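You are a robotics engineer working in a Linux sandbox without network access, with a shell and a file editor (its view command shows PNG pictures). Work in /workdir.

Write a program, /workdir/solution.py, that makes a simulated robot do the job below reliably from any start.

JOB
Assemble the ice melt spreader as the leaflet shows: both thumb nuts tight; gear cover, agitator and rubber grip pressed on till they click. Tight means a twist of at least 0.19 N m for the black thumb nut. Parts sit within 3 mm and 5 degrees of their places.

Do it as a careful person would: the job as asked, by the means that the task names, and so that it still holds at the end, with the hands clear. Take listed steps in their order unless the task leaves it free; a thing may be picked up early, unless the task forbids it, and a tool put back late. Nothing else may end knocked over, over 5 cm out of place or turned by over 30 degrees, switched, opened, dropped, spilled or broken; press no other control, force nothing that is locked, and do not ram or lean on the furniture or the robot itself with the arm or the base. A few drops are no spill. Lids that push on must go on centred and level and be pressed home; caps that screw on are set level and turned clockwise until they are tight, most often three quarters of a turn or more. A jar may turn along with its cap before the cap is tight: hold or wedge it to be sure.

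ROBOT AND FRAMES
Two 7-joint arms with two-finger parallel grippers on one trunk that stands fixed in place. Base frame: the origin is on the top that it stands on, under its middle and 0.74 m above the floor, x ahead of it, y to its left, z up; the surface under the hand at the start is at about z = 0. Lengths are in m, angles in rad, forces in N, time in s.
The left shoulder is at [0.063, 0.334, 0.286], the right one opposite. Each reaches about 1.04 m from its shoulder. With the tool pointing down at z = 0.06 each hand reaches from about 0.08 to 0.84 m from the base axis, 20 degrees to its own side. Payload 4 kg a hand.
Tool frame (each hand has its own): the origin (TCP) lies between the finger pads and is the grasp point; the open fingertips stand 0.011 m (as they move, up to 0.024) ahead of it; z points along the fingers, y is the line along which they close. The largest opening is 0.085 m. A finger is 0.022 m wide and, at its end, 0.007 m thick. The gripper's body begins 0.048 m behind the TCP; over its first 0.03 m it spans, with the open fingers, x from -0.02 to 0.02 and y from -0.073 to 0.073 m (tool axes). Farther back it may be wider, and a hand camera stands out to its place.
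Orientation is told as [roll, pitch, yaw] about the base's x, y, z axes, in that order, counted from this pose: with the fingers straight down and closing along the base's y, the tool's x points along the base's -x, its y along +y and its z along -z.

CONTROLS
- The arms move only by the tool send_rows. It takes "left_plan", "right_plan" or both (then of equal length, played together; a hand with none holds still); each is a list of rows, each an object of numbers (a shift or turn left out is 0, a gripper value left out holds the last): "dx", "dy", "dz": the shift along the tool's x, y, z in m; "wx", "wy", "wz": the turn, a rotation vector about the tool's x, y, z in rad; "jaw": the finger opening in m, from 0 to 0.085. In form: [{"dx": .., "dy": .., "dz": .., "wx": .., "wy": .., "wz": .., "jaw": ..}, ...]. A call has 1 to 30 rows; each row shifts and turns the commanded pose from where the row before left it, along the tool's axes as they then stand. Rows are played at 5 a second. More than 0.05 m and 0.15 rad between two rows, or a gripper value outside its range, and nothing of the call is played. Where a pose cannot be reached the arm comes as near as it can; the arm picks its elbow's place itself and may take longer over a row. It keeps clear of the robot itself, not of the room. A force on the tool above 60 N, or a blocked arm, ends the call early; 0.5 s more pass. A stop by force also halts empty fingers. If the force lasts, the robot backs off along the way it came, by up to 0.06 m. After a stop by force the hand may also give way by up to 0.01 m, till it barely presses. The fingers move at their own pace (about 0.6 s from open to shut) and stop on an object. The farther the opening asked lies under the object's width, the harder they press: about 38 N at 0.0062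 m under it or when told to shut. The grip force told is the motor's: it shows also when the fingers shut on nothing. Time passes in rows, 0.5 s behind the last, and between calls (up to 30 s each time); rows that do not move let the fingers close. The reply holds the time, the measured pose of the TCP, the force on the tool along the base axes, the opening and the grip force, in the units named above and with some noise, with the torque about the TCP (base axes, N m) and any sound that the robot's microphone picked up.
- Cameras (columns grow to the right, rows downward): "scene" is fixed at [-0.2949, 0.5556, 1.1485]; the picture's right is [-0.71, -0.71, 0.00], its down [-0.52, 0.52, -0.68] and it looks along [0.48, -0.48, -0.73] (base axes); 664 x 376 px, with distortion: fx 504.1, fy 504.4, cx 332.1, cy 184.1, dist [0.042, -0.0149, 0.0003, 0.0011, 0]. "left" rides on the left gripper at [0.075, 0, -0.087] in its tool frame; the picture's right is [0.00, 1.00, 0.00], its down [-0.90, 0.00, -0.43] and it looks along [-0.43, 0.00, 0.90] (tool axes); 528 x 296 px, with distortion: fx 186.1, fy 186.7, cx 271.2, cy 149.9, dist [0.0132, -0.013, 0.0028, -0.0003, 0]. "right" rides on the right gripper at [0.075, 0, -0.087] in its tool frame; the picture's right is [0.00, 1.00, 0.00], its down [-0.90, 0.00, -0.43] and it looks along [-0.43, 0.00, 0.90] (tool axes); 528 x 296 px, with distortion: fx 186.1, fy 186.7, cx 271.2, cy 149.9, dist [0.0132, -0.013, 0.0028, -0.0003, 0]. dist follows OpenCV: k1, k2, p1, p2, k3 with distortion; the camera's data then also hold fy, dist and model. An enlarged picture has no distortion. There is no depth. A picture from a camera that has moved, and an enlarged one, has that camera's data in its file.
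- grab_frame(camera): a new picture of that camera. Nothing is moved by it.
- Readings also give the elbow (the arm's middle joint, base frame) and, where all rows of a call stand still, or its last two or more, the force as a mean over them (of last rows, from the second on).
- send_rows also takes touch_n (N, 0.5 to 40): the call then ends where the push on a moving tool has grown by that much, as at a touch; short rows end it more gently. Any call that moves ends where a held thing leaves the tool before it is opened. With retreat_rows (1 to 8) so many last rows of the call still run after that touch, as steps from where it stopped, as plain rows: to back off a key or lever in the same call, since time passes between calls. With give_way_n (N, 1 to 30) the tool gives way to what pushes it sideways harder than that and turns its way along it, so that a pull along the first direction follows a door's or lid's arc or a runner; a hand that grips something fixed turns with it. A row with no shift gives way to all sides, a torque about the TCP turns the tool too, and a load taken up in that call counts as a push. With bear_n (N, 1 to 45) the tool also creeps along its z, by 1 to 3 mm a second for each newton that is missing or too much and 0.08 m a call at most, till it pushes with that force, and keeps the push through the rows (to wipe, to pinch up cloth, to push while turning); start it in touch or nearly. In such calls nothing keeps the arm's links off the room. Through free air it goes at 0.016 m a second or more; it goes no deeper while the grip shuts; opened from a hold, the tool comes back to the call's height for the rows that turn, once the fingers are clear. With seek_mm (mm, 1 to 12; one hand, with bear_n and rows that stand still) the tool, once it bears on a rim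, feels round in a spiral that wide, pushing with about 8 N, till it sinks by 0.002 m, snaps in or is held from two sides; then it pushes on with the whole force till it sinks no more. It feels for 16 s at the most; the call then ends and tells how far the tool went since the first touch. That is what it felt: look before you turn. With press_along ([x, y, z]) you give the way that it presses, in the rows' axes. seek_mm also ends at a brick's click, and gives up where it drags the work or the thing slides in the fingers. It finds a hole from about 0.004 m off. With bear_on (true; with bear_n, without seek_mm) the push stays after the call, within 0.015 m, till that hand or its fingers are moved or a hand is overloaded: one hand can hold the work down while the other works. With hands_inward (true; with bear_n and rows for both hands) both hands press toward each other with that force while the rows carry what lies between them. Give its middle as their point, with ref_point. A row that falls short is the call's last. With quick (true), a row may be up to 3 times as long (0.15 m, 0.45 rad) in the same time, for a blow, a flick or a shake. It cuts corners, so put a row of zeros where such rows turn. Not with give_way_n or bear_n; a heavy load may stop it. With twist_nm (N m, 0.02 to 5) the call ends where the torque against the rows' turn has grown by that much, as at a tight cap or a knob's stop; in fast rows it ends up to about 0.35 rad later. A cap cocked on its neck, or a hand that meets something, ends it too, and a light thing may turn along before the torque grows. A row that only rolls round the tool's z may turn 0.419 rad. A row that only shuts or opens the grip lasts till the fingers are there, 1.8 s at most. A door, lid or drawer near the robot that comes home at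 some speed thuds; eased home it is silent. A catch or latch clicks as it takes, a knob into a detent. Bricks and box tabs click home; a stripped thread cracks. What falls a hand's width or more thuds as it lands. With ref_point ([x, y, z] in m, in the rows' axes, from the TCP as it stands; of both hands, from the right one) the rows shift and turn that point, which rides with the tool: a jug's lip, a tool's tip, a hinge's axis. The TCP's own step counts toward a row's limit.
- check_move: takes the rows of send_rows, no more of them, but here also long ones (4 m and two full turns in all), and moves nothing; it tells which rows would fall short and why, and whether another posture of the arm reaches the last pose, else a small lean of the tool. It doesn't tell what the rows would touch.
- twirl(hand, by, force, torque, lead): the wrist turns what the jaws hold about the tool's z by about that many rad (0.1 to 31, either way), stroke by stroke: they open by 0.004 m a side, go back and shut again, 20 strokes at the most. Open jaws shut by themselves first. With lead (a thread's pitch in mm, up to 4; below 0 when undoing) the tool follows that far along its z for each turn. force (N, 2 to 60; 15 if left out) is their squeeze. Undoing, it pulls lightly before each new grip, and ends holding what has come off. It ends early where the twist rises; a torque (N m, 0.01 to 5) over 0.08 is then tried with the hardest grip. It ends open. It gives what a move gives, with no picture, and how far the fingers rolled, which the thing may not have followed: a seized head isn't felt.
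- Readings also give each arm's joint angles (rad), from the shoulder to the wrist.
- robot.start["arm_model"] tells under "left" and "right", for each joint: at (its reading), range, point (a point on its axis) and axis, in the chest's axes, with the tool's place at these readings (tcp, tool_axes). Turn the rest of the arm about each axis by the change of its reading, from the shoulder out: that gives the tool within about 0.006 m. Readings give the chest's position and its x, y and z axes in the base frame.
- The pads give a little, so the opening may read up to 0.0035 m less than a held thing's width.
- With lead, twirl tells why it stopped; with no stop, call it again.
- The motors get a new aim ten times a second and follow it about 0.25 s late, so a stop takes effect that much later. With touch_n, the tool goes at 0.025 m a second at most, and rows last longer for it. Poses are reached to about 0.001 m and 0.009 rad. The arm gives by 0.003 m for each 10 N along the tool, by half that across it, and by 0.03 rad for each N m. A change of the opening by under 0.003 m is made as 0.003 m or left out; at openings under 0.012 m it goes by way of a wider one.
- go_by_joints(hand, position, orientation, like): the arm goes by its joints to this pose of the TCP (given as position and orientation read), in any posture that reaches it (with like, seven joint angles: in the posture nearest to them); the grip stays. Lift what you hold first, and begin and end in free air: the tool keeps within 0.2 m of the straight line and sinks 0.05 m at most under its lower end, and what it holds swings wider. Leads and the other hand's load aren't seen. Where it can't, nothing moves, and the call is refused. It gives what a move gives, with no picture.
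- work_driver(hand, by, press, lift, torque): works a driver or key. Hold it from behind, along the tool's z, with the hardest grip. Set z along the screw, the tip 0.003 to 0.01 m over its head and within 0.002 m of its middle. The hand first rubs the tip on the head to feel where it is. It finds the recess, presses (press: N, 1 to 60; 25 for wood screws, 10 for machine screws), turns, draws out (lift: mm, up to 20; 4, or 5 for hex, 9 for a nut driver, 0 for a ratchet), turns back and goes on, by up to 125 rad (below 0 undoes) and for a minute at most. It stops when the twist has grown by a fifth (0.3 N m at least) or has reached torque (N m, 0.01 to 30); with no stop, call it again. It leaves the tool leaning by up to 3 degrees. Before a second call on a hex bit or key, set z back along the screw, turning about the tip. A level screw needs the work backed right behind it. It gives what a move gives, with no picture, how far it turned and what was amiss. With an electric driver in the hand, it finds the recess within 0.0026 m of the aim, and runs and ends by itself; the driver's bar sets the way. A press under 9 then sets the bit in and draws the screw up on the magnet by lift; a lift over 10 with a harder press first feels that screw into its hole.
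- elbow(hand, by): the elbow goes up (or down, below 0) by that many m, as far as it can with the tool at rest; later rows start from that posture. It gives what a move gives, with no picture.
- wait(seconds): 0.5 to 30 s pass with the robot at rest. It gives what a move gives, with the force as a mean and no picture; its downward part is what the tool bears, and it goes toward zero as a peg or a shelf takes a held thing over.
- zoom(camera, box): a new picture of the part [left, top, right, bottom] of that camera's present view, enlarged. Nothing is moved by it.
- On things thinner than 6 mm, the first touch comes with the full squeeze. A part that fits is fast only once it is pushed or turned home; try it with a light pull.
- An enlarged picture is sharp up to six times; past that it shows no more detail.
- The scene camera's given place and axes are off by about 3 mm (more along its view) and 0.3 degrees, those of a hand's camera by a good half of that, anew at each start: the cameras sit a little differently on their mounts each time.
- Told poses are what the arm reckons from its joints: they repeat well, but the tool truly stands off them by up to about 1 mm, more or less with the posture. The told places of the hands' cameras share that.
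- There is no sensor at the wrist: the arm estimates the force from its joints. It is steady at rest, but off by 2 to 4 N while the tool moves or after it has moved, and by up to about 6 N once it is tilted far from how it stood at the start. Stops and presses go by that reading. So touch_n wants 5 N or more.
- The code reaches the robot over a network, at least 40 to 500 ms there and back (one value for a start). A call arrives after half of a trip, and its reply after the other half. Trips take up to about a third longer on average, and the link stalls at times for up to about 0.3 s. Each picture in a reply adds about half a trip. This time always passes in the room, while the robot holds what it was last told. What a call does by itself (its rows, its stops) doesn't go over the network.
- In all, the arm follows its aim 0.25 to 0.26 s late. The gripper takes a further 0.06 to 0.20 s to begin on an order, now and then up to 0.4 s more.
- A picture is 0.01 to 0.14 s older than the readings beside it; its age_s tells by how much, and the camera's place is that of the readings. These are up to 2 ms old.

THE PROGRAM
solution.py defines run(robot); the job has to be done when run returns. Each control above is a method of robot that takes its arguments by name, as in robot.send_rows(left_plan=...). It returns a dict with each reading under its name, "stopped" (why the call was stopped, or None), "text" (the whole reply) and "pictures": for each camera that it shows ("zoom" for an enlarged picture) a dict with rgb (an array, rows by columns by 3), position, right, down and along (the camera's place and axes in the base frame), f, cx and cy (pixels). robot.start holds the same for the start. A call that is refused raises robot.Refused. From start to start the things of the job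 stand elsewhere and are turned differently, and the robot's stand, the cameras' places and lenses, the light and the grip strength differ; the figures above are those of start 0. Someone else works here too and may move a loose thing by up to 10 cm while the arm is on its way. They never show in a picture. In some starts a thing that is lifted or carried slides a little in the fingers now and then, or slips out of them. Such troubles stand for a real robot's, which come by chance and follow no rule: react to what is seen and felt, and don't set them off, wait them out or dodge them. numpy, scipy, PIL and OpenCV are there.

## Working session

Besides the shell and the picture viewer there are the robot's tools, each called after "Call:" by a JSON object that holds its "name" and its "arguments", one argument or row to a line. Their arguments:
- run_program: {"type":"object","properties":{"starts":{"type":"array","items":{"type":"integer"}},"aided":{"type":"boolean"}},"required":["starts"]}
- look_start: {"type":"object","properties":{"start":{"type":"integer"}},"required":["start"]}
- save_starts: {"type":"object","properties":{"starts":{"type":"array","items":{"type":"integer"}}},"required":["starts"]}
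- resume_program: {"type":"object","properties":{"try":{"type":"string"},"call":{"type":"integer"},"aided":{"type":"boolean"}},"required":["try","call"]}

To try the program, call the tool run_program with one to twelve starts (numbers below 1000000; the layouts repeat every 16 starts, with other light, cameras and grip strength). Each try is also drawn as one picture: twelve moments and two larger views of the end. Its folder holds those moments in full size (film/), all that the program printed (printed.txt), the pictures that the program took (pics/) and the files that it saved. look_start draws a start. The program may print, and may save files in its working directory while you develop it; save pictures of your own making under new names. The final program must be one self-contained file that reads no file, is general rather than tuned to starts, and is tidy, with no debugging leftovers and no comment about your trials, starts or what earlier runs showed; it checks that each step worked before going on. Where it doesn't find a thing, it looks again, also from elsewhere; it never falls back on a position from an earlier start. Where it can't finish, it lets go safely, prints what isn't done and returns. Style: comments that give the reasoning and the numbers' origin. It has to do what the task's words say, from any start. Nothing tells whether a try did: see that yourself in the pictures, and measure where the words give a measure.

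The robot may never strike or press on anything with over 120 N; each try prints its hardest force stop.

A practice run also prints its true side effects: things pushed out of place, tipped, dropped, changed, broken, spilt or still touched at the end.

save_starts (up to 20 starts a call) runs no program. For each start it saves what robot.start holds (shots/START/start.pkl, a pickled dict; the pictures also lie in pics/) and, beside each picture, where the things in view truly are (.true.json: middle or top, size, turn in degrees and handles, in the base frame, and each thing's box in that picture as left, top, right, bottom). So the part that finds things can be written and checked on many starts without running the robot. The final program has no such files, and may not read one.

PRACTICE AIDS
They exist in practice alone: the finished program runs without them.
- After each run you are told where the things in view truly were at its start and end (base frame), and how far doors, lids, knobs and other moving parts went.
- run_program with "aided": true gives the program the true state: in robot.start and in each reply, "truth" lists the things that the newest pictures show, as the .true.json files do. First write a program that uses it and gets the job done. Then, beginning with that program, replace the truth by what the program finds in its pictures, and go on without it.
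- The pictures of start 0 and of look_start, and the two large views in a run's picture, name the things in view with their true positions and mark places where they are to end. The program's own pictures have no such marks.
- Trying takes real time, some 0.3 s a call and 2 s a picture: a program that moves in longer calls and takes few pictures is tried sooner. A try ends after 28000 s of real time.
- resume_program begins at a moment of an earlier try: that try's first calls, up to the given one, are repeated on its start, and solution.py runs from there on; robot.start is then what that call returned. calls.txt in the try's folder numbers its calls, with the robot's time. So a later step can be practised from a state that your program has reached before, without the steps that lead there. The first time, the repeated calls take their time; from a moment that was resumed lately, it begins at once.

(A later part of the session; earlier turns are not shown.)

```bash
cd /workdir && grep -n "reply" src/*.py | grep -n "\.reply"; sed -n 855,905p solution.py; sed -n 1620,1990p solution.py
```

```text
3:src/e_motion.py:100:        self.reply = reply
27:src/i_steps.py:216:            self.show(hand, part, seat, guide, f'  {guide / MM:.0f} ' + ('touch' if hand.reply['stopped'] else 'free'))  # DEV
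30:src/i_steps.py:361:        say(f'grip {hand.reply[hand.name + "_finger_force"]:.0f} idle {idle:.2f} twists', f1(twists, 1, 2), f'Fz {hand.force[2]:.0f}')  # DEV

class Hand:
    """One arm with its gripper and camera."""

    def __init__(self, robot, name, room):
        self.robot, self.name, self.room, self.other = robot, name, room, None
        start = robot.start
        chest = pose(np.array(start['chest axes'], float).T, start['chest position'])
        self.arm = Kinematics(start['arm_model'][name], chest)
        column = Thing(name + ' column', Shape().tube(47, 0, 335), 6 * MM)
        column.pose = shift(*self.arm.shoulder[:2])
        self.column = column
        self.shoulder = np.r_[self.arm.shoulder, 0.06][None]       # a ball that stays even when the arm leans away
        room.things.append(column)
        self.lens = View(start['pictures'][name])
        self.held, self.hold = None, None   # the part in the fingers, and its pose in the tool frame
        self.grasp, self.first_hold = None, None    # the hold as it was planned, and as it first came out
        self.calibrated, self.refused = False, []   # refused: postures, each with that of the other arm
        self.way_back = None                        # where the tool stood before a move that was blocked
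        self.note(start)
        self.aim, self.jaw, self.settled = self.tool, WIDE, True
        self.mount = inv(self.tool) @ self.lens.pose        # the camera's pose in the tool frame

    # -- readings

    def note(self, reply):
        self.reply = reply
        angles = Rotation.from_euler('xyz', reply[self.name + '_orientation'])
        self.tool = pose(angles.as_matrix(), reply[self.name + '_position']) @ DOWN
        self.q = np.array(reply[self.name + '_joint angles'], float)
        self.width = reply[self.name + '_width']
        self.twist = reply[self.name + '_torque'][2]
        if self.held:
            self.held.pose = self.tool @ self.hold

    def call(self, control, **arguments):
        try:
            reply = getattr(self.robot, control)(**arguments)
        except self.robot.Refused as refusal:
            raise Refusal(f'the {self.name} arm refused {control}: {refusal}') from None
        # A snap is told once, in whichever reply comes next; a picture's reply has no readings.
        if self.held and 'snap' in reply.get('heard', ''):
            self.held.clicked = True
        before = self.tool
        if control not in ('grab_frame', 'zoom'):
            self.note(reply)
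            self.other.note(reply)
            self.settled = False
        if 'blocked' in str(reply.get('stopped')):
            self.aim, self.way_back = self.tool, before
            raise Trouble(f'the {self.name} arm was blocked')
        Hopper('hopper', hopper_shape(), 'blue', 0, at(114), 3, 65, [13]),
        Part('lump sieve', sieve_shape(), 'mesh', 30, at(172), 16, 9, [22]),
    ]


# ---------------------------------------------------------------- finding things on the table

# Colours as log(red / green), log(blue / green) and log(green), each less the table's own value, which
# takes out a camera's cast and gain. Black, grey and white count as one, since shading mixes them up.
COLOURS = {'table': [(0, 0, 0.1), (0, 0, -0.5)], 'wood': [(0.13, -0.09, -0.25)], 'blue': [(-0.42, 0.6, -0.9)],
           'yellow': [(0.17, -0.75, -0.1)], 'orange': [(0.52, -0.26, -0.3)], 'red': [(0.8, 0, -0.9)],
           'plain': [(-0.02, 0.08, -1.2), (-0.05, 0.16, -0.5), (-0.03, 0.14, 0.1)]}

ANY_WAY = (4 * MM,) * 3 + (0.12,) * 3       # the freedom of a fit to a part that has fallen


def colour_masks(view, table):
    """For each colour the pixels that have it. table holds points that mostly show the bare top."""
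    logs = np.log(view.rgb.astype(np.float32) + 8)
    tint = logs[..., [0, 2, 1]] - logs[..., [1, 1, 1]] * (1, 1, 0)
    x, y = np.round(view.project(table[view.clear(table)])).astype(int).T
    tint -= np.median(tint[y, x], axis=0) if len(x) else 0
    distances = [np.min([np.linalg.norm((tint - sample) * (1, 1, 0.2), axis=2) for sample in samples], axis=0)
                 for samples in COLOURS.values()]
    nearest = np.argmin(distances, axis=0)
    masks = {name: np.uint8(nearest == i) for i, name in enumerate(COLOURS)}
    # Where blue blends into the table's beige, the pixels look grey.
    masks['plain'][cv2.dilate(masks['blue'], np.ones((5, 5))) > 0] = 0
    # The sieve's ribs are too thin to show a colour, but they are darker than the gaps between them.
    masks['mesh'] = np.uint8(cv2.morphologyEx(logs[..., 1], cv2.MORPH_BLACKHAT, np.ones((9, 9))) > 0.3)
    return masks


def hull(pixels):
    return cv2.convexHull(np.float32(pixels))


def centroid(outline):
    moments = cv2.moments(outline)
    return np.array([moments['m10'], moments['m01']]) / max(moments['m00'], 1e-6)


def patches(mask):
    """The convex outlines of a mask's patches; small gaps are closed, as those between a sieve's ribs."""
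    count, labels, stats, _ = cv2.connectedComponentsWithStats(cv2.morphologyEx(mask, cv2.MORPH_CLOSE, np.ones((3, 3))))
    corners = np.array([(0.5, 0), (-0.5, 0), (0, 0.5), (0, -0.5)])[:, None]
    return [hull(np.vstack(np.argwhere(labels == i)[:, ::-1] + corners)) for i in range(1, count) if stats[i, 4] > 12]


def placings(view, patch, thing, rests):
    """Poses in which the thing's mark would cover this patch, with the shares of overlap, the best first."""
    found, area, mark = [], cv2.contourArea(patch), thing.mark()
    for rest in rests:
        for angle in thing.spins(rest):
            T = turn(z=angle) @ rest
            middle = apply(T, mark).mean(0)
            spot = view.on_level(centroid(patch), middle[2])[0]
            T = shift(*spot - middle) @ T
            outline = hull(view.project(apply(T, mark)))
            if not (thing.fallen or 0.25 < area / cv2.contourArea(outline) < 4):
                break
            T = shift(*spot - view.on_level(centroid(outline), middle[2])[0]) @ T
            outline = outline + np.float32(centroid(patch) - centroid(outline))
            common = cv2.intersectConvexConvex(outline, patch)[0]
            found.append((common / (area + cv2.contourArea(outline) - common), T))
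    return sorted(found, key=FIRST, reverse=True)


class Table:
    """The two hands, and the things that they have found."""

    def __init__(self, robot):
        self.robot, self.room = robot, Room()
        self.hands = [Hand(robot, name, self.room) for name in ('left', 'right')]
        self.hands[0].other, self.hands[1].other = self.hands[::-1]
        self.body, self.parts = Body('spreader body', body_shape(), 'blue', 360), part_list()
        self.holder = Loose('spindle holder', holder_shape(), 'wood', 90)
        self.rest = Loose('crank rest', rest_shape(), 'wood', 360)
        # The leaflet is seen from afar only, so it gets a wide margin.
        self.leaflet = Thing('spreader leaflet', leaflet_shape(), 20 * MM)
        self.trunk = Thing('trunk', trunk_shape(), 10 * MM)
        self.trunk.pose = np.eye(4)
        self.room.things += [self.body, *self.parts, self.holder, self.rest, self.leaflet, self.trunk]

    def mounted(self):
        return [part for part in self.parts if part.fitted is not None]

    def assembly(self, without=None):
        return Group([(self.body.shape, np.eye(4))] + [(p.shape, p.fitted) for p in self.mounted() if p is not without])

    def set_body(self, T):
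        self.body.pose = T
        for part in self.mounted():
            part.pose = T @ part.fitted

    def known(self):
        astray = self.mounted() if self.body.lost else []
        return [thing for thing in self.room.things
                if thing.pose is not None and not thing.lost and thing not in astray]

    def around(self, thing, point):
        """The other things that may hide what lies at this point."""
        return [(other.shape, other.pose) for other in self.known()
                if other is not thing and norm(other.centre() - point) < other.radius + 0.15]

    def top(self, grow=0.0):
        """Points on the table's top, which is 1.3 m wide and 0.86 m deep, before and beside the leaflet."""
        xs, ys = np.arange(-0.68 - grow, 0.05 + grow, 0.03), np.arange(-0.6 - grow, 0.61 + grow, 0.03)
        return apply(self.leaflet.pose, [(x, y, 0) for x in xs for y in ys if x < -0.1 or abs(y) > 0.23])

    def find_leaflet(self):
        """The leaflet is the one tall thing on the table and stands at its far edge, before the wall."""
        shape = self.leaflet.shape
        face = MM * np.array([(-95 + 143 * s, y, 3 + 261 * s)
                              for s in np.linspace(0.05, 0.95, 12) for y in range(-195, 196, 26)])
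        # It may stand anywhere ahead within the arms' reach, roughly facing the robot.
        guesses = [turn(z=angle * DEG) @ shift(x, y) for angle in range(-72, 73, 4)
                   for x in np.arange(0.3, 0.9, 0.125) for y in np.arange(-0.5, 0.51, 0.125)]
        for attempt in range(3):
            views = [hand.look() for hand in self.hands]
            views.append(View(self.hands[0].call('grab_frame', camera='scene')['pictures']['scene']))
            found = []
            for _, T in sweep(views, shape, guesses, grid(0.09, 0.015), 0.015, keep=15):
                spins = [spun(T, angle * DEG, T[:3, 3]) for angle in range(-2, 3)]
                score, T = sweep(views, shape, spins, grid(0.016, 0.004), 0.004)[0]
                # Planks and table edges also make long lines, but only print has edges in all directions.
                busy = [0.0]
                for view in views:
                    x, y = np.round(view.project(apply(T, face)[view.clear(apply(T, face))])).astype(int).T
                    busy += list(view.slopes(0.015 / view.pixel(T[:3, 3]))[:, y, x].min(0))
                found.append((score * min(1, np.percentile(busy, 30) / 0.035), T))
            score, T = max(found, key=FIRST)
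            if score > 0.36 - 0.03 * attempt:
                self.leaflet.pose, self.room.wall = T, T @ shift(0.12)
                return
            # Up and toward its own shoulder a hand meets nothing, and it sees more of the table.
            for hand in self.hands:
                hand.move(shift(*0.06 * (unit((hand.arm.shoulder - hand.tool[:3, 3]) * (1, 1, 0)) + UP)) @ hand.aim)
        raise Trouble('the leaflet is not to be seen')

    def missing(self):
        """The things that are to be looked for, the largest first: they may hold or mimic smaller ones."""
        return sorted([thing for thing in self.room.things if thing.lost], key=lambda thing: -thing.radius)

    def right_way_round(self, thing, shape, views, T, others):
        """Of the pose T and its look-alike, the one that the pictures so far have favoured in sum."""
        if thing.twin(T) is None:
            return T

        def turned_round(T):
            return locate(views, shape, thing.twin(T), thing.freedom(), thing.fit_frame, 4 * MM, (0.0,), others)[1]

        # A fit that is a little off would lose against a good one of its twin. Going there and back mends it.
        twin = turned_round(T)
        own, mended, other = (support(views, shape, fit, others)[0] for fit in (T, turned_round(twin), twin))
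        thing.lead += max(own, mended) - other
        T, thing.lead = twin if thing.lead < 0 else T, abs(thing.lead)
        return T

    def confirm(self, hand, thing, guesses):
        """Tries the guesses on an enlarged picture, and takes the thing as found if one of them fits."""
        shape = self.assembly() if thing is self.body else thing.shape
        others = self.around(thing, thing.centre(guesses[0]))
        if hand.camera(hand.tool, hand.width).clear(apply(guesses[0], thing.outline), others).mean() < 0.5:
            return
        views = [hand.look(np.vstack([apply(T, shape.outline()) for T in guesses]), 10 * MM)]
        found = sweep(views, shape, guesses, grid(12 * MM, 2 * MM), 2 * MM, others, 5)
        share, T = best_fit(views, shape, [T for _, T in found], thing.freedom(), thing.fit_frame, others, 4 * MM)
        # The fit may have caught on edges next to the right ones, so its surroundings are tried too.
        if 0.4 < share < 0.85:
            spins = np.arange(-6, 7) * 1.5 * MM / thing.radius
            share, T = locate(views, shape, T, thing.freedom(), thing.fit_frame, 9 * MM, spins, others)
        if share > thing.plain:
            thing.lost, thing.fallen, thing.lead = False, False, 0.0
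            thing.pose = self.right_way_round(thing, shape, views, T, others)
            if thing is self.body:
                self.set_body(thing.pose)

    def on_table(self, view, spot, reach=0.7):
        """Whether a spot in the view is on the table, near enough to be judged, and not on the leaflet."""
        return (cv2.pointPolygonTest(hull(self.top()[:, :2]), spot[:2], True) > -0.1 and norm(spot - view.eye) < reach
                and view.clear(spot[None], [(self.leaflet.shape, self.leaflet.pose)])[0])

    def scan(self, hand):
        """Looks for the missing things where the hand's camera shows patches of their colours."""
        hand.calibrate()
        view = hand.look()
        seen = {colour: patches(mask) for colour, mask in colour_masks(view, self.top()).items() if colour != 'table'}
        if self.body.lost and self.mounted():
            # The parts on it hide its colour, so it is looked for by its edges, around where it stood.
            spins = [spun(self.body.pose, angle, self.body.centre()) for angle in np.arange(60) * 6 * DEG]
            found = sweep([view], self.assembly(), spins, grid(0.12, 6 * MM), 6 * MM)
            self.confirm(hand, self.body, [T for _, T in found])
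        for thing in [thing for thing in self.missing() if not thing.fallen]:
            taken = [hull(view.project(apply(other.pose, other.outline))) for other in self.known()
                     if (other is not self.rest or thing.colour != 'red') and view.clear(other.centre()[None])[0]]
            free = [patch for patch in seen[thing.colour]
                    if all(cv2.pointPolygonTest(outline, centroid(patch), False) < 0 for outline in taken)]
            options = []
            for found in filter(None, (placings(view, patch, thing, thing.rests()) for patch in free)):
                # A small mark tells nothing of the heading, so all poses that do fairly well are kept.
                least = max(0.4, (found[0][0] - 0.12) * (thing.mark() is thing.outline))
                if found[0][0] > least and self.on_table(view, apply(found[0][1], thing.mark()).mean(0)):
                    options.append((found[0][0], [T for overlap, T in found if overlap > least]))
            for _, guesses in sorted(options, key=FIRST, reverse=True)[:3]:
                if thing.lost:
                    self.confirm(hand, thing, guesses)
        # The spindle's steel mirrors the table, so it is looked for in its holder.
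        if self.parts[0].lost and not self.holder.lost and view.clear(self.holder.centre()[None])[0]:
            guesses = [self.holder.pose @ upright(0, 0, angle * DEG, 5 * MM) for angle in range(0, 30, 5)]
            self.confirm(hand, self.parts[0], guesses)
        for part in [thing for thing in self.missing() if thing.fallen][:1]:
            self.scan_for_fallen(view, part)

    # -- parts that may lie any way up

    def unexplained(self, view, part):
        """The patches of a part's colour that no known thing accounts for; all things have some grey."""
        mask = colour_masks(view, self.top())[part.colour]
        alike = [(other.shape, other.pose) for other in self.known()
                 if part.colour in ('plain', 'mesh') or getattr(other, 'colour', part.colour) == part.colour]
        for solid in (apply(T, solid) for shape, T in alike + view.screens[:1] for solid in shape.solids()):
            if apply(inv(view.pose), solid)[:, 2].min() > 5 * MM:
                outline = np.int32(hull(view.project(solid)))
                cv2.fillConvexPoly(mask, outline, 0)
                cv2.polylines(mask, [outline], True, 0, 1 + int(5 * MM * view.f / view.eye[2]))
        return patches(mask)

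    def under(self, view, patch, others):
        """The height of the first thing that the line of sight through the patch meets."""
        ray = np.linspace(view.eye, view.on_level(centroid(patch), 0)[0], 200)
        return max([0.0] + [z for shape, T in others for z in ray[shape.distance(apply(inv(T), ray)) == 0, 2]])

    def look_around(self, part, rim, border):
        """Close pictures, from two sides, of a fallen part whose patch has this rim."""
        spot, options, views = rim.mean(0), [], []
        points = np.vstack([rim, spot + grid(border, border / 2)])
        # Under the shelf the hand has to keep back from the spot.
        for hand, yaw, height, back in itertools.product(self.hands, np.arange(8) * np.pi / 4, (0.05, 0.11, 0.17),
                                                         (0, 0.06, 0.12)):
            T = upright(*(spot - back * self.room.wall[:3, 0])[:2], yaw, spot[2] + 2 * part.radius + height) @ DOWN
            q, camera = hand.arm.solve(T, 0.2), hand.camera(T, hand.width)
            if q is not None and hand.clearance(q, hand.width, avoid=hand.other.shoulder) > 0.02:
                hidden = 1 - camera.clear(points, self.around(part, spot)).mean()
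                options.append((height + 2 * back + hidden, hand, T, q, camera.eye))

        def cost(option):
            plain, hand, _, q, eye = option
            alike = sum(max(0.7 - norm(unit(eye - spot) - unit(view.eye - spot)), 0) for view in views)
            return plain + alike + 0.03 * norm(q - hand.q)

        for _ in range(min(4, len(options))):
            options.sort(key=cost)
            _, hand, T, _, _ = options.pop(0)
            with contextlib.suppress(Trouble):
                if len(views) < 2:
                    hand.travel(T)
                    hand.calibrate()
                    views.append(hand.look(rim, border))
        return views

    def fit_fallen(self, part, views, spot):
        """The pose, any way up, that fits the part best to the patch at this spot, if there is a patch."""
        others, guesses, whole = self.around(part, spot), [], part.mark() is part.outline
        for view in views:
            pixel, strange = view.project(spot), self.unexplained(view, part)
            for patch in sorted(strange, key=lambda patch: cv2.pointPolygonTest(patch, pixel, True))[-1:]:
                levels = {0.0, self.under(view, patch, others)}
                rests = [raised(rest, z) for rest in part.tumbles() for z in levels]
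                guesses.append(placings(view, patch, part, rests))
        if not guesses:
            return None
        guesses = max(guesses, key=lambda found: found[0][0])
        # The less of it shows its colour, the farther off may a guess be.
        shifts = grid(8 * MM + whole * part.radius * (1 - guesses[0][0]), 2.5 * MM)
        guesses = [T for _, T in guesses[:600 if whole else None]]
        fits = [T for _, T in sweep(views, part.shape, guesses, shifts, 2.5 * MM, others, 20)]
        # A fit may catch on a highlight beside the right edge, so each is also tried tipped a little.
        tips, shifts = grid(8 * DEG, 4 * DEG, np.eye(3)), grid(4.5 * MM, 1.5 * MM, np.eye(3))
        for keep in (8, 3, 1):
            for T in list(fits):
                tipped = [nudge(T, (0, 0, 0, *tip), part.fit_frame(T)) for tip in tips]
                near = sweep(views, part.shape, tipped, shifts, 1.5 * MM, others, 2)
                fits += [refine(views, part.shape, T, ANY_WAY, part.fit_frame(T), others, 4 * MM) for _, T in near]
            fits = sorted(fits, key=lambda T: evidence(views, part.shape, T, others), reverse=True)[:keep]
        return fits[0]

    def grounded(self, part, T, others):
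        """The fitted pose, set on the table unless another thing props the part. A fit errs by up to 7 mm in
        height; one that floats or sinks farther, or lies within another thing, is no pose at all."""
        low, bulk = apply(T, part.corners)[:, 2].min(), apply(T, part.bulk)
        gaps = np.min([bulk[:, 2] + 1] + [shape.distance(apply(inv(place), bulk)) for shape, place in others], axis=0)
        error = min(low, 0) if gaps.min() < 4 * MM else low
        return raised(T, -error) if abs(error) < 7 * MM and np.mean(gaps == 0) < 0.15 else None

    def scan_for_fallen(self, view, part):
        """Tries the patches near where the part fell. Chance has many poses to choose from, so a fit has to
        hold in two pictures."""
        spots, posts = [], (self.trunk, *(hand.column for hand in self.hands))
        for patch in self.unexplained(view, part):
            rim = view.on_level(patch[:, 0], 0.015 + self.under(view, patch, self.around(part, part.centre())))
            size = cdist(rim, rim).max()
            # The robot's own feet are grey and a little wider than their models.
            if any(post.shape.distance(apply(inv(post.pose), rim)).mean() < 25 * MM for post in posts):
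                continue
            if 12 * MM < size < 3.5 * part.radius and self.on_table(view, rim.mean(0), 1.5 * view.eye[2]):
                spots.append((norm(rim.mean(0) - part.centre()), rim, max(2 * part.radius - size, 0) + 15 * MM))
        for _, rim, border in sorted(spots, key=FIRST)[:3]:
            views, others = self.look_around(part, rim, border), self.around(part, rim.mean(0))
            T = self.fit_fallen(part, views, rim.mean(0))
            if T is None:
                continue
            # The camera's place errs by up to a millimetre from posture to posture.
            play = (MM, MM, MM, 0, 0, 0)
            shares = [best_fit([close], part.shape, [T], play, part.fit_frame, others)[0] for close in views]
            T = self.grounded(part, T if part.period else T @ turn(z=-roll(T)), others)
            if T is not None and min(shares) > part.plain - 0.12:
                usual = shift(*(part.centre(T) - part.centre(part.lying(T))) * (1, 1, 0)) @ part.lying(T)
                part.fallen = part.tipped(T) > 8 * DEG or norm(part.centre(usual) - part.centre(T)) > 3 * MM
                if not part.fallen:
                    T = refine(views, part.shape, usual, part.freedom(), part.fit_frame(usual), others)
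                part.pose, part.lost, part.lead = T, False, 0.0
                return

    # -- searching

    def covered(self, hand, T, points):
        """Which points the hand's camera would see well, with the tool at T."""
        camera = hand.camera(T, hand.width, hand.load())
        near = np.linalg.norm((points - camera.eye)[:, :2], axis=1) < 0.8 * camera.eye[2]
        return near & camera.inside(camera.project(points), 25) & camera.clear(points)

    def search(self, wanted, near):
        """Looks from place to place till the wanted things are found, first around the point near."""
        points = self.top()
        interest = 1 / (1 + (np.linalg.norm(points - near, axis=1) / (0.15 if len(wanted) < 3 else 0.6)) ** 2)

        def wanting():
            return any(thing.lost for thing in wanted)

        # A hand that is high enough looks from where it is first. What has been seen keeps a quarter of its interest.
        for hand in self.hands:
            seen = self.covered(hand, hand.tool, points)
            if interest[seen].sum() > 0.1 * interest.sum() and hand.tool[2, 3] > 0.2 and wanting():
                self.scan(hand)
                interest[seen] *= 0.25
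        places = []
        # The lookouts are 0.3 m up, just above the leaflet, and cover all that the arms reach.
        for hand, spot, yaw in itertools.product(self.hands, grid(0.6, 0.12) + (0.39, 0, 0.3), (0, 90, 180, 270)):
            T = shift(*spot) @ turn(z=yaw * DEG) @ DOWN
            q = hand.arm.solve(T, 0.3) if wanting() else None
            if q is not None and hand.clearance(q, hand.width, load=hand.cargo()) > 0.04:
                places.append((hand, T, q, self.covered(hand, T, points)))
        for _ in range(10):
            if not places or not wanting():
                break
            # A hand that holds a part is left at rest if the other one can do as well.
            worth = [interest[seen].sum() / (4 + norm(q - hand.q) + strain(hand, q) + 6 * bool(hand.held))
                     for hand, _, q, seen in places]
            hand, T, _, seen = places.pop(int(np.argmax(worth)))
            try:
                hand.travel(T)
            except Trouble:
                continue
            self.scan(hand)
            interest[seen] *= 0.25

    def find(self, things):
        """Makes sure that these things are found. If one stays missing, it may have been knocked over, or
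        another may have been taken for it."""
        for thing, doubt in itertools.product(things, (False, True)):
```

```bash
cd /workdir && sed -i '100s/        self.reply = reply$/        self.reply = reply  # DEV/' src/e_motion.py && sed -n 98,102p src/e_motion.py && python3 dev/final.py && sed -n 1988,2330p solution.py
```

```text
    def note(self, reply):
        self.reply = reply  # DEV
        angles = Rotation.from_euler('xyz', reply[self.name + '_orientation'])
        self.tool = pose(angles.as_matrix(), reply[self.name + '_position']) @ DOWN
undefined set()
unused set()
attributes never read set()
  in twin unused set() {'T'}
  in usable unused set() {'hold'}
  in misses unused set() {'T'}
  in squeezed unused set() {'direction', 'width'}
  in asides unused set() {'guide'}
  in asides unused set() {'guide'}
2731 lines; 0 over 120
        another may have been taken for it."""
        for thing, doubt in itertools.product(things, (False, True)):
            if thing.lost:
                near = apply(self.leaflet.pose, (-0.35, 0, 0)) if thing.pose is None else thing.centre()
                for other in self.parts if doubt else []:
                    other.lost |= other.fitted is None and all(hand.held is not other for hand in self.hands)
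                if doubt and thing in self.parts and thing.pose is not None:
                    thing.fall()
                # The spindle is found by its holder, and the crank's rest may have been moved along with it.
                self.holder.lost |= thing is self.parts[0]
                self.rest.lost |= thing is self.parts[1]
                self.search([thing], near * (1, 1, 0))
            if thing.lost and doubt:
                raise Trouble(f'the {thing.name} is not to be found')


# ---------------------------------------------------------------- choosing hands and grasps

EASY, AWKWARD = 2.5, 3.5        # costs of a plan; a hand that leans by 30 degrees costs 2
MIDDLE = np.array([0.4, 0, 0])  # halfway along the reach of both hands


def least_distance(things, points):
    return min(thing.shape.distance(apply(inv(thing.pose), points)).min() for thing in things)


class Planner(Table):
    """Finds the ways in which the parts can be moved without the hands touching anything else."""

    def __init__(self, robot):
        super().__init__(robot)
        self.passages = {}
        self.mishaps = collections.Counter()        # by hand and part; a hand that has failed costs more

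    def over_seat(self, part, seat):
        """How far above its seat a part hangs clear of all that stands under it."""
        own, below = apply(seat, part.outline), self.assembly(part).outline()
        near = cdist(below[:, :2], own[:, :2]).min(1) < 20 * MM
        return max(below[near, 2].max() - own[:, 2].min(), part.guides[0]) + 12 * MM

    def passage(self, hand, T, height, jaw, skip, swing=0.0):
        """A cost for going down to the tool pose T from this height above it, and for rolling to and fro
        there by swing; infinite without room."""
        key = (hand, skip, round(height, 3), round(jaw, 3), (np.round(T, 4) + 0.0).tobytes())
        if key not in self.passages:
            q = hand.arm.solve(T, 0.2)
            room = -1 if q is None else hand.line_clearance([raised(T, height), T], jaw, [skip])
            for angle in (swing, -swing) if swing and room >= 0 else ():
                room = min(room, *(hand.clearance(posture, jaw + 8 * MM, [skip], avoid=hand.other.shoulder)
                                   - (abs(posture[6]) > 2.7) for posture in hand.arm.following(q, turn(z=angle))))
            # Under 8 mm of room costs extra, and so does rolling with the wrist far from its middle.
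            self.passages[key] = np.inf if room < 0 else (strain(hand, q) + max(0.0, 1 - room / 0.008)
                                                          + 0.15 * swing * q[6] ** 2)
        return self.passages[key]

    def take_cost(self, hand, part, T, grasp):
        return self.passage(hand, T @ grasp.pose, part.hover(), part.opening(grasp), part)

    def best_seat(self, hand, part, grasp):
        """Of the part's equal seats, the one that the hand reaches best with this grasp, and its cost."""
        height, jaw = self.over_seat(part, part.seat) + 5 * MM, grasp.width + 6 * MM
        return min(((self.passage(hand, self.body.pose @ seat @ grasp.pose, height, jaw, part, part.swing), seat)
                    for seat in part.seats()), key=FIRST)

    def nearest_seat(self, part):
        return min(part.seats(), key=lambda seat: norm(rotvec(inv(self.body.pose @ seat) @ part.pose)))

    def plan(self, part, T, limit=np.inf):
        """The cost, the hand and the grasp with which the part goes best to its seat, from the pose T if given."""
        best = (limit, None, None)
        for grasp, hand in itertools.product(sorted(part.grasps(), key=lambda grasp: grasp.cost), self.hands):
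            cost = grasp.cost + self.mishaps[hand, part]
            if cost < best[0] and grasp.fits:
                cost += 0 if T is None else 0.5 * self.take_cost(hand, part, T, grasp)
                if cost < best[0]:
                    best = min(best, (cost + self.best_seat(hand, part, grasp)[0], hand, grasp), key=FIRST)
        return best

    def free_spots(self, part):
        """Empty places on the table between the things on it, first those that both hands reach well."""
        known = [thing for thing in self.room.things if thing.pose is not None]
        table = hull([thing.centre()[:2] for thing in known] + [point[:2] for point in self.top(-0.1)])
        spots, others = [], [thing for thing in known if thing is not part]
        for x, y, _ in grid(0.36, 0.04) + MIDDLE:
            room = least_distance(others, [(x, y, 0.01), (x, y, 0.1)])
            if room > part.radius + 0.012 and cv2.pointPolygonTest(table, (x, y), False) > 0:
                spots.append((norm((x, y, 0) - MIDDLE) - 3 * min(room - part.radius, 0.05), np.array([x, y, 0])))
        return [spot for _, spot in sorted(spots, key=FIRST)]

    def takes(self, part, T, grasps):
        """The few best ways (cost, hand, grasp) to take the part from the pose T."""
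        takes = [(grasp.cost + self.mishaps[hand, part] + self.take_cost(hand, part, T, grasp), hand, grasp)
                 for grasp in grasps for hand in self.hands]
        return sorted([take for take in takes if take[0] < np.inf], key=FIRST)[:6]

    def put_downs(self, part, takes, rest):
        """For each free spot, the ways (cost, hand, grasp, pose) to put the part down there after these
        takes, so that it lies as it does at the pose rest."""
        for spot in self.free_spots(part)[:25] if takes else []:
            options = []
            for angle in np.arange(12) * 30 * DEG:
                T = shift(*spot) @ turn(z=angle) @ shift(*-part.centre(rest) * (1, 1, 0)) @ rest
                options.append((*min(((c + self.take_cost(h, part, T, g), h, g) for c, h, g in takes), key=FIRST), T))
            yield sorted([option for option in options if option[0] < np.inf], key=FIRST)

    def detour(self, part, limit):
        """A hand, a grasp and a place to put the part down, from where it goes in at a cost below limit."""
        # Where it has landed close beside something, it may have to be taken off the middle of the pads.
        edgewise = (Grasp(shift(*by * MM * unit(np.cross(T[:3, 1], part.pose[2, :3]))) @ T, width,
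                          cost + abs(by) / 4, fits)
                    for T, width, cost, fits in part.grasps() for by in (4, -4, 7, -7, 9, -9))
        takes = self.takes(part, part.pose, part.grasps()) or self.takes(part, part.pose, edgewise)
        for options in self.put_downs(part, takes, part.lying(part.pose)):
            for _, hand, grasp, T in options[:12 if part.period or not part.stands else 1]:
                if self.plan(part, T, limit)[1]:
                    return hand, grasp, T
        return None

    def righting(self, part):
        """A hand, a grasp and a place to put a fallen part down, so that it lies as usual or nearer to that.
        Where it doesn't yet, a hand has to have room for the next turn."""
        self.passages.clear()
        for rest in part.stages(part.pose):
            takes, final = self.takes(part, part.pose, part.turning(part.pose, rest)), part.outcome(rest) < 0.2
            stages = [] if final or not takes else part.stages(rest)[:-1]
            onward = [grasp for stage in stages for grasp in part.turning(rest, stage)]
            for options in itertools.islice(self.put_downs(part, takes, rest), 8):
                for _, hand, grasp, T in options:
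                    if final or self.takes(part, T, onward):
                        return hand, grasp, T
        return None

    def dragging(self, part):
        """A hand, its pose with the shut fingertips on the part's top, and a shift of 5 cm into the open."""
        points, others = apply(part.pose, part.bulk), [thing for thing in self.known() if thing is not part]
        top = points[points[:, 2] > points[:, 2].max() - 2 * MM]
        top = np.r_[min(top, key=lambda point: norm(point - top.mean(0)))[:2], points[:, 2].max()]

        def room(way):
            return least_distance(others, points[:200] + way)

        least = min(room(0) + MM, 5 * MM)
        ways = [way for way in (turn(z=angle)[:3, 0] * 0.05 for angle in np.arange(24) * 15 * DEG)
                if all(room(way * share) > least for share in (0.2, 0.45, 0.7, 1))]
        # Fingers that lean touch with their lower corner.
        poses = {tilt: turn(y=tilt * DEG) @ DOWN @ shift(np.sign(tilt) * PAD, 0, -fingertip(0))
                 for tilt in (0, 15, -15, 30, -30)}
        for way in sorted(ways, key=lambda way: 0.2 * norm((top + way - MIDDLE)[:2]) - min(room(way), 0.04))[:4]:
            options = []
            for yaw, tilt, hand in itertools.product(np.arange(12) * 30 * DEG, poses, self.hands):
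                ends = [shift(*at) @ turn(z=yaw) @ poses[tilt] for at in (top, top + way)]
                cost = abs(tilt) / 15 + sum(self.passage(hand, T, HOVER, 0.0, part) for T in ends)
                options.append((cost, hand, ends[0]))
            cost, hand, T = min(options, key=FIRST)
            if cost < np.inf:
                return hand, T, way
        if part.fallen:
            part.fall()     # its pose may be mistaken
        raise Trouble(f'no hand can get at the {part.name}')

    def hardest(self, T, limit):
        """The highest cost of putting any part in, if the bare body stood at T."""
        home, poses, worst = self.body.pose, [part.pose for part in self.parts], 0
        self.body.pose = T
        self.passages.clear()
        for part in self.parts:
            worst = max(worst, self.plan(part, None, limit)[0]) if worst < limit else worst
            part.fitted, part.pose = part.seat, T @ part.seat
        for part, before in zip(self.parts, poses):
            part.fitted, part.pose = None, before
        self.body.pose = home
        self.passages.clear()
        return worst

    def better_stand(self):
        """A hand, a grasp and a pose to push the bare body to, if it stands so close to an arm that a
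        part is awkward to put in. The smallest push that helps is taken."""
        body, others = self.body, [thing for thing in self.known() if thing is not self.body]
        cost = self.hardest(body.pose, 9)
        if cost < AWKWARD:
            return None
        takes = [(g.cost + self.passage(h, body.pose @ g.pose, HOVER, body.opening(g), None), h, g)
                 for g in body.grasps() for h in self.hands]
        pushes = itertools.product(grid(45 * MM, 15 * MM), np.array([0, -25, 25, -50, 50]) * DEG)
        best = None
        for offset, angle in sorted(pushes, key=lambda push: norm(push[0]) + 0.03 * abs(push[1])):
            T = shift(*offset) @ spun(body.pose, angle, body.centre())
            swept = np.vstack([apply(between(body.pose, T, share), body.outline) for share in (0.3, 0.6, 1)])
            if cost > EASY and least_distance(others, swept) > 10 * MM:
                effort, hand, grasp = min(((c + self.take_cost(h, body, T, g), h, g) for c, h, g in takes), key=FIRST)
                found = self.hardest(T, cost - 0.5) if effort < np.inf else cost
                if found < cost - 0.5:
                    cost, best = found, (hand, grasp, T)
        return best


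# ---------------------------------------------------------------- taking a part and putting it in

PITCH = 1.25 * MM   # the studs are M8
TIGHT = 0.23        # N m: the 0.19 asked for, and the noise in the mean of three readings


class Bench(Planner):
    """The assembling of the spreader."""

    def __init__(self, robot):
        super().__init__(robot)
        self.busy = self.hands[0]       # the hand that has worked last

    # -- measuring the assembly

    def fit_body(self, views, radius=5 * MM, without=None):
        """Finds the assembly anew in close views. The table's height is free, as each posture errs."""
        shape, others = self.assembly(without), [(without.shape, without.pose)] if without else []
        freedom = np.array([3 * MM, 3 * MM, 0.5 * MM, 0.002, 0.002, 0.03])
        level = upright(*self.body.pose[:2, 3], heading(self.body.pose))
        # Close pictures may show little more than the part in the hand, and then they prove nothing.
        if support(views, shape, level, others)[1] < 50:
            return
        # It shows three quarters of its edges as a rule. With fewer, it may have been pushed farther.
        share, T = 0, level
        for radius, spins in ((radius, np.array([0, -1, 1]) * radius / 0.1), (30 * MM, np.arange(-8, 9) * 3 * DEG)):
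            if share < 0.68:
                found = locate(views, shape, level, freedom, lambda T: T @ shift(z=0.06), radius, spins, others)
                share, T = found if found[0] > share + 0.05 else (share, T)
        latest, count = support(views[-2:], shape, T, others)
        if share < SURE or (count > 50 and latest < SURE):
            self.body.lost = True
            raise Trouble('the spreader body is not where it was')
        # Its posts stand alike both ways round, so till the crank is in, every look has a say in that.
        self.set_body(self.right_way_round(self.body, shape, views, T, others) if self.parts[1].fitted is None else T)
        if self.body.pose is not T:
            raise Trouble('the spreader body stands the other way round')

    def look_at_body(self, hand, point):
        """A picture of the whole assembly, and a closer one of the place around point."""
        outline = apply(self.body.pose, self.assembly().outline())
        return [hand.look(outline, 5 * MM), hand.look(point, 30 * MM)]

    def fit_spindle(self, views):
        """The spindle stands loose in its bushing, so its lean is measured for itself."""
        spindle = self.parts[0]
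        others = [(self.assembly(spindle), self.body.pose)]
        pivot = self.body.pose @ shift(z=30 * MM)
        fits = []
        for x, y in grid(0.05, 0.025)[:, :2] if len(self.mounted()) < 3 else [(0, 0)]:
            guess = nudge(self.body.pose @ spindle.seat, (0, 0, 0, x, y, 0), pivot)
            T = refine(views, spindle.shape, guess, (0.2 * MM, 0.2 * MM, 0.3 * MM, 0.02, 0.02, 0), pivot, others)
            fits.append((support(views, spindle.shape, T, others)[0], T))
        share, T = max(fits, key=lambda fit: fit[0])
        if share > SURE:
            spindle.pose, spindle.fitted = T, inv(self.body.pose) @ T

    # -- taking

    def fit_part(self, part, views, radius):
        spins = np.array([0, -1, 1]) * radius / 0.08 if part.period or lean(part.pose) > 0.1 else (0.0,)
        others = self.around(part, part.centre())
        T = locate(views, part.shape, part.pose, part.freedom(), part.fit_frame, radius, spins, others)[1]
        if support(views[-1:], part.shape, T, others)[0] < SURE:
            part.lost = True
            raise Trouble(f'the {part.name} is not where it was')
        part.pose = T
        # Closer by, the fingers hide the ends by which a part differs from its look-alike.
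        if radius > 10 * MM and part.fitted is None:
            part.pose = self.right_way_round(part, part.shape, views, T, others)
            if part.pose is not T:
                raise Trouble(f'the {part.name} lies the other way round')

    def grip(self, hand, part, grasp):
        """Goes down on a part, looking at it from three heights, and shuts the fingers on it."""
        hand.travel(raised(part.pose @ grasp.pose, part.hover()), [part.pose @ grasp.pose])
        views = []
        for height, radius in ((part.hover(), 14 * MM), (0.035, 4 * MM), (0.0, 2 * MM)):
            if not views:
                hand.calibrate()
                hand.jaws(part.opening(grasp))
            elif height > 0:
                hand.reach(raised(part.pose @ grasp.pose, height))
            else:
                hand.reach(part.pose @ grasp.pose, step=4 * MM, within=0.8 * MM)
            views = views[-1:] + [hand.look(apply(part.pose, part.outline), radius + 4 * MM)]
            self.fit_part(part, views, radius)
        hand.jaws(max(grasp.width - 9 * MM, 0))
        if not hand.jaw + 1.2 * MM < hand.width < grasp.width + 3 * MM:
            part.lost = True
            raise Trouble(f'the {part.name} is not between the fingers')

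    def take(self, hand, part, grasp):
        """Grips a part and finds how it sits in the fingers."""
        self.grip(hand, part, grasp)
        # The fingers bring what they grip to their middle, and it still stands as high as before.
        hold = inv(hand.tool) @ part.pose
        part.pose = hand.tool @ shift(y=-(hold @ grasp.pose)[1, 3]) @ hold
        hand.held, hand.hold, hand.grasp, part.fitted = part, inv(hand.tool) @ part.pose, grasp, None
        views = [hand.look(apply(part.pose, part.outline), 5 * MM).bare()]
        freedom, others = (1 * MM, 1 * MM, 0.1 * MM, 0.01, 0.01, 0.05), self.around(part, part.centre())
        T = refine(views, hand.held_shape(), part.pose, freedom, part.fit_frame(part.pose), others)
        hand.hold = hand.first_hold = inv(hand.tool) @ T

    def lift(self, hand):
        hand.move(raised(hand.aim, 0.02), step=5 * MM)
        hand.move(raised(hand.aim, HOVER - 0.02))

    def fit_hold(self, hand, views=()):
        """Measures how the part sits in the fingers. One camera cannot tell a shift along its line of
        sight, so the fit keeps to the hold known so far unless the part has plainly slid or swung down."""
        part = hand.held
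        hand.settle()
        known, shape = hand.tool @ hand.first_hold, hand.held_shape()
        views = [view.bare() for view in (hand.look(apply(known, part.outline), 10 * MM), *views)]
        others = [(self.assembly(), self.body.pose)]
        pads = hand.tool @ shift(z=fingertip(hand.width) - 5 * MM)
        frame = shift(*pads[:3, 3])
        freedom = (0.3 * MM, 0.3 * MM, 1.5 * MM, 0.02, 0.02, 0.04)
        down = unit(pads[2, 1] * pads[:3, 1] - UP)
        swings = [nudge(known, (0, 0, 0, 0, angle, 0), pads) for angle in np.arange(-7, 8) * 3 * DEG]
        slid = sweep(views[:1], shape, swings, np.arange(-8, 22)[:, None] * MM * down, 1.5 * MM, others)
        fits = [refine(views, shape, T, freedom, frame, others) for _, T in [(0, known)] + slid]
        shares = [support(views, shape, T, others)[0] for T in fits]
        best = int(np.argmax(np.array(shares) + 0.1 * (np.arange(len(fits)) == 0)))
        if shares[best] < SURE:
            raise Askew(f'the {part.name} is askew in the fingers')
        part.pose, hand.hold = fits[best], inv(hand.tool) @ fits[best]
        if best > 0:
            hand.first_hold = hand.hold

    # -- putting in

    def target(self, part, seat):
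        """The point on the assembly that the part meets first."""
        return apply(self.body.pose, seat[:3, 3] + part.guides[0] * UP + 24 * MM * UP * (part.name == 'gear cover'))

    def viewpoint(self, hand, part, seat):
        """A pose near the one over the seat from which the camera sees past the part in the hand."""
        over = raised(self.body.pose @ seat @ inv(hand.hold), self.over_seat(part, seat))
        spot = self.target(part, seat)
        ring = spot + grid(12 * MM, 4 * MM)
        toward = unit((spot - hand.camera(over, hand.width).eye) * (1, 1, 0))
        across = np.cross(UP, toward)
        options = []
        for ahead, side, up in itertools.product((0, 0.02, 0.04, 0.06, 0.08), (0, -0.03, 0.03), (0.005, 0.03, 0.06)):
            T = shift(*(ahead * toward + side * across + up * UP)) @ over
```

```bash
cd /workdir && grep -c "DEV" solution.py; grep -nE "open\(|pickle|imwrite|truth|np\.save|np\.load" solution.py; md5sum solution.py; rm -rf bak/src_v5; cp -r src bak/src_v5; cp solution.py bak/solution_v5.py; sed -n 1,40p solution.py
```

```text
0
24575207efd9c02dd53f92d6b07fe23f  solution.py
"""Assembles the ice melt spreader in the order of its leaflet.

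The things are found with the hands' cameras: patches of colour suggest where each one lies, and a model
of its edges is then fitted to enlarged pictures. For each part a hand and a grasp are chosen that have
room both on the table and at the seat. On the way there the part and the assembly are measured anew,
since either may have moved; the part is threaded over its shaft or posts by touch, pressed till it clicks
or screwed down till the twist is reached, and looked at once more after the fingers have opened.

Each check that fails raises Trouble. The hand then rises out of its work and the step starts over from
what is seen, so a part that has been moved, has slid or has fallen is simply found and taken again.

The sections, each of which builds on those before it: poses, shapes, the parts, fitting shapes to
pictures, the robot's own geometry, moving, how each part is taken, finding things, choosing hands and
grasps, and putting the parts in.
"""

import collections
import contextlib
import copy
import functools
import itertools
import operator

import cv2
import numpy as np
from scipy.sparse.csgraph import dijkstra
from scipy.spatial.distance import cdist
from scipy.spatial.transform import Rotation

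MM = 0.001
DEG = np.pi / 180
UP = np.array([0.0, 0.0, 1.0])
FIRST = operator.itemgetter(0)


# ---------------------------------------------------------------- poses
# A pose is a 4 x 4 matrix; lengths are in metres unless they are marked MM.

def pose(rotation=None, position=(0, 0, 0)):
    T = np.eye(4)
```

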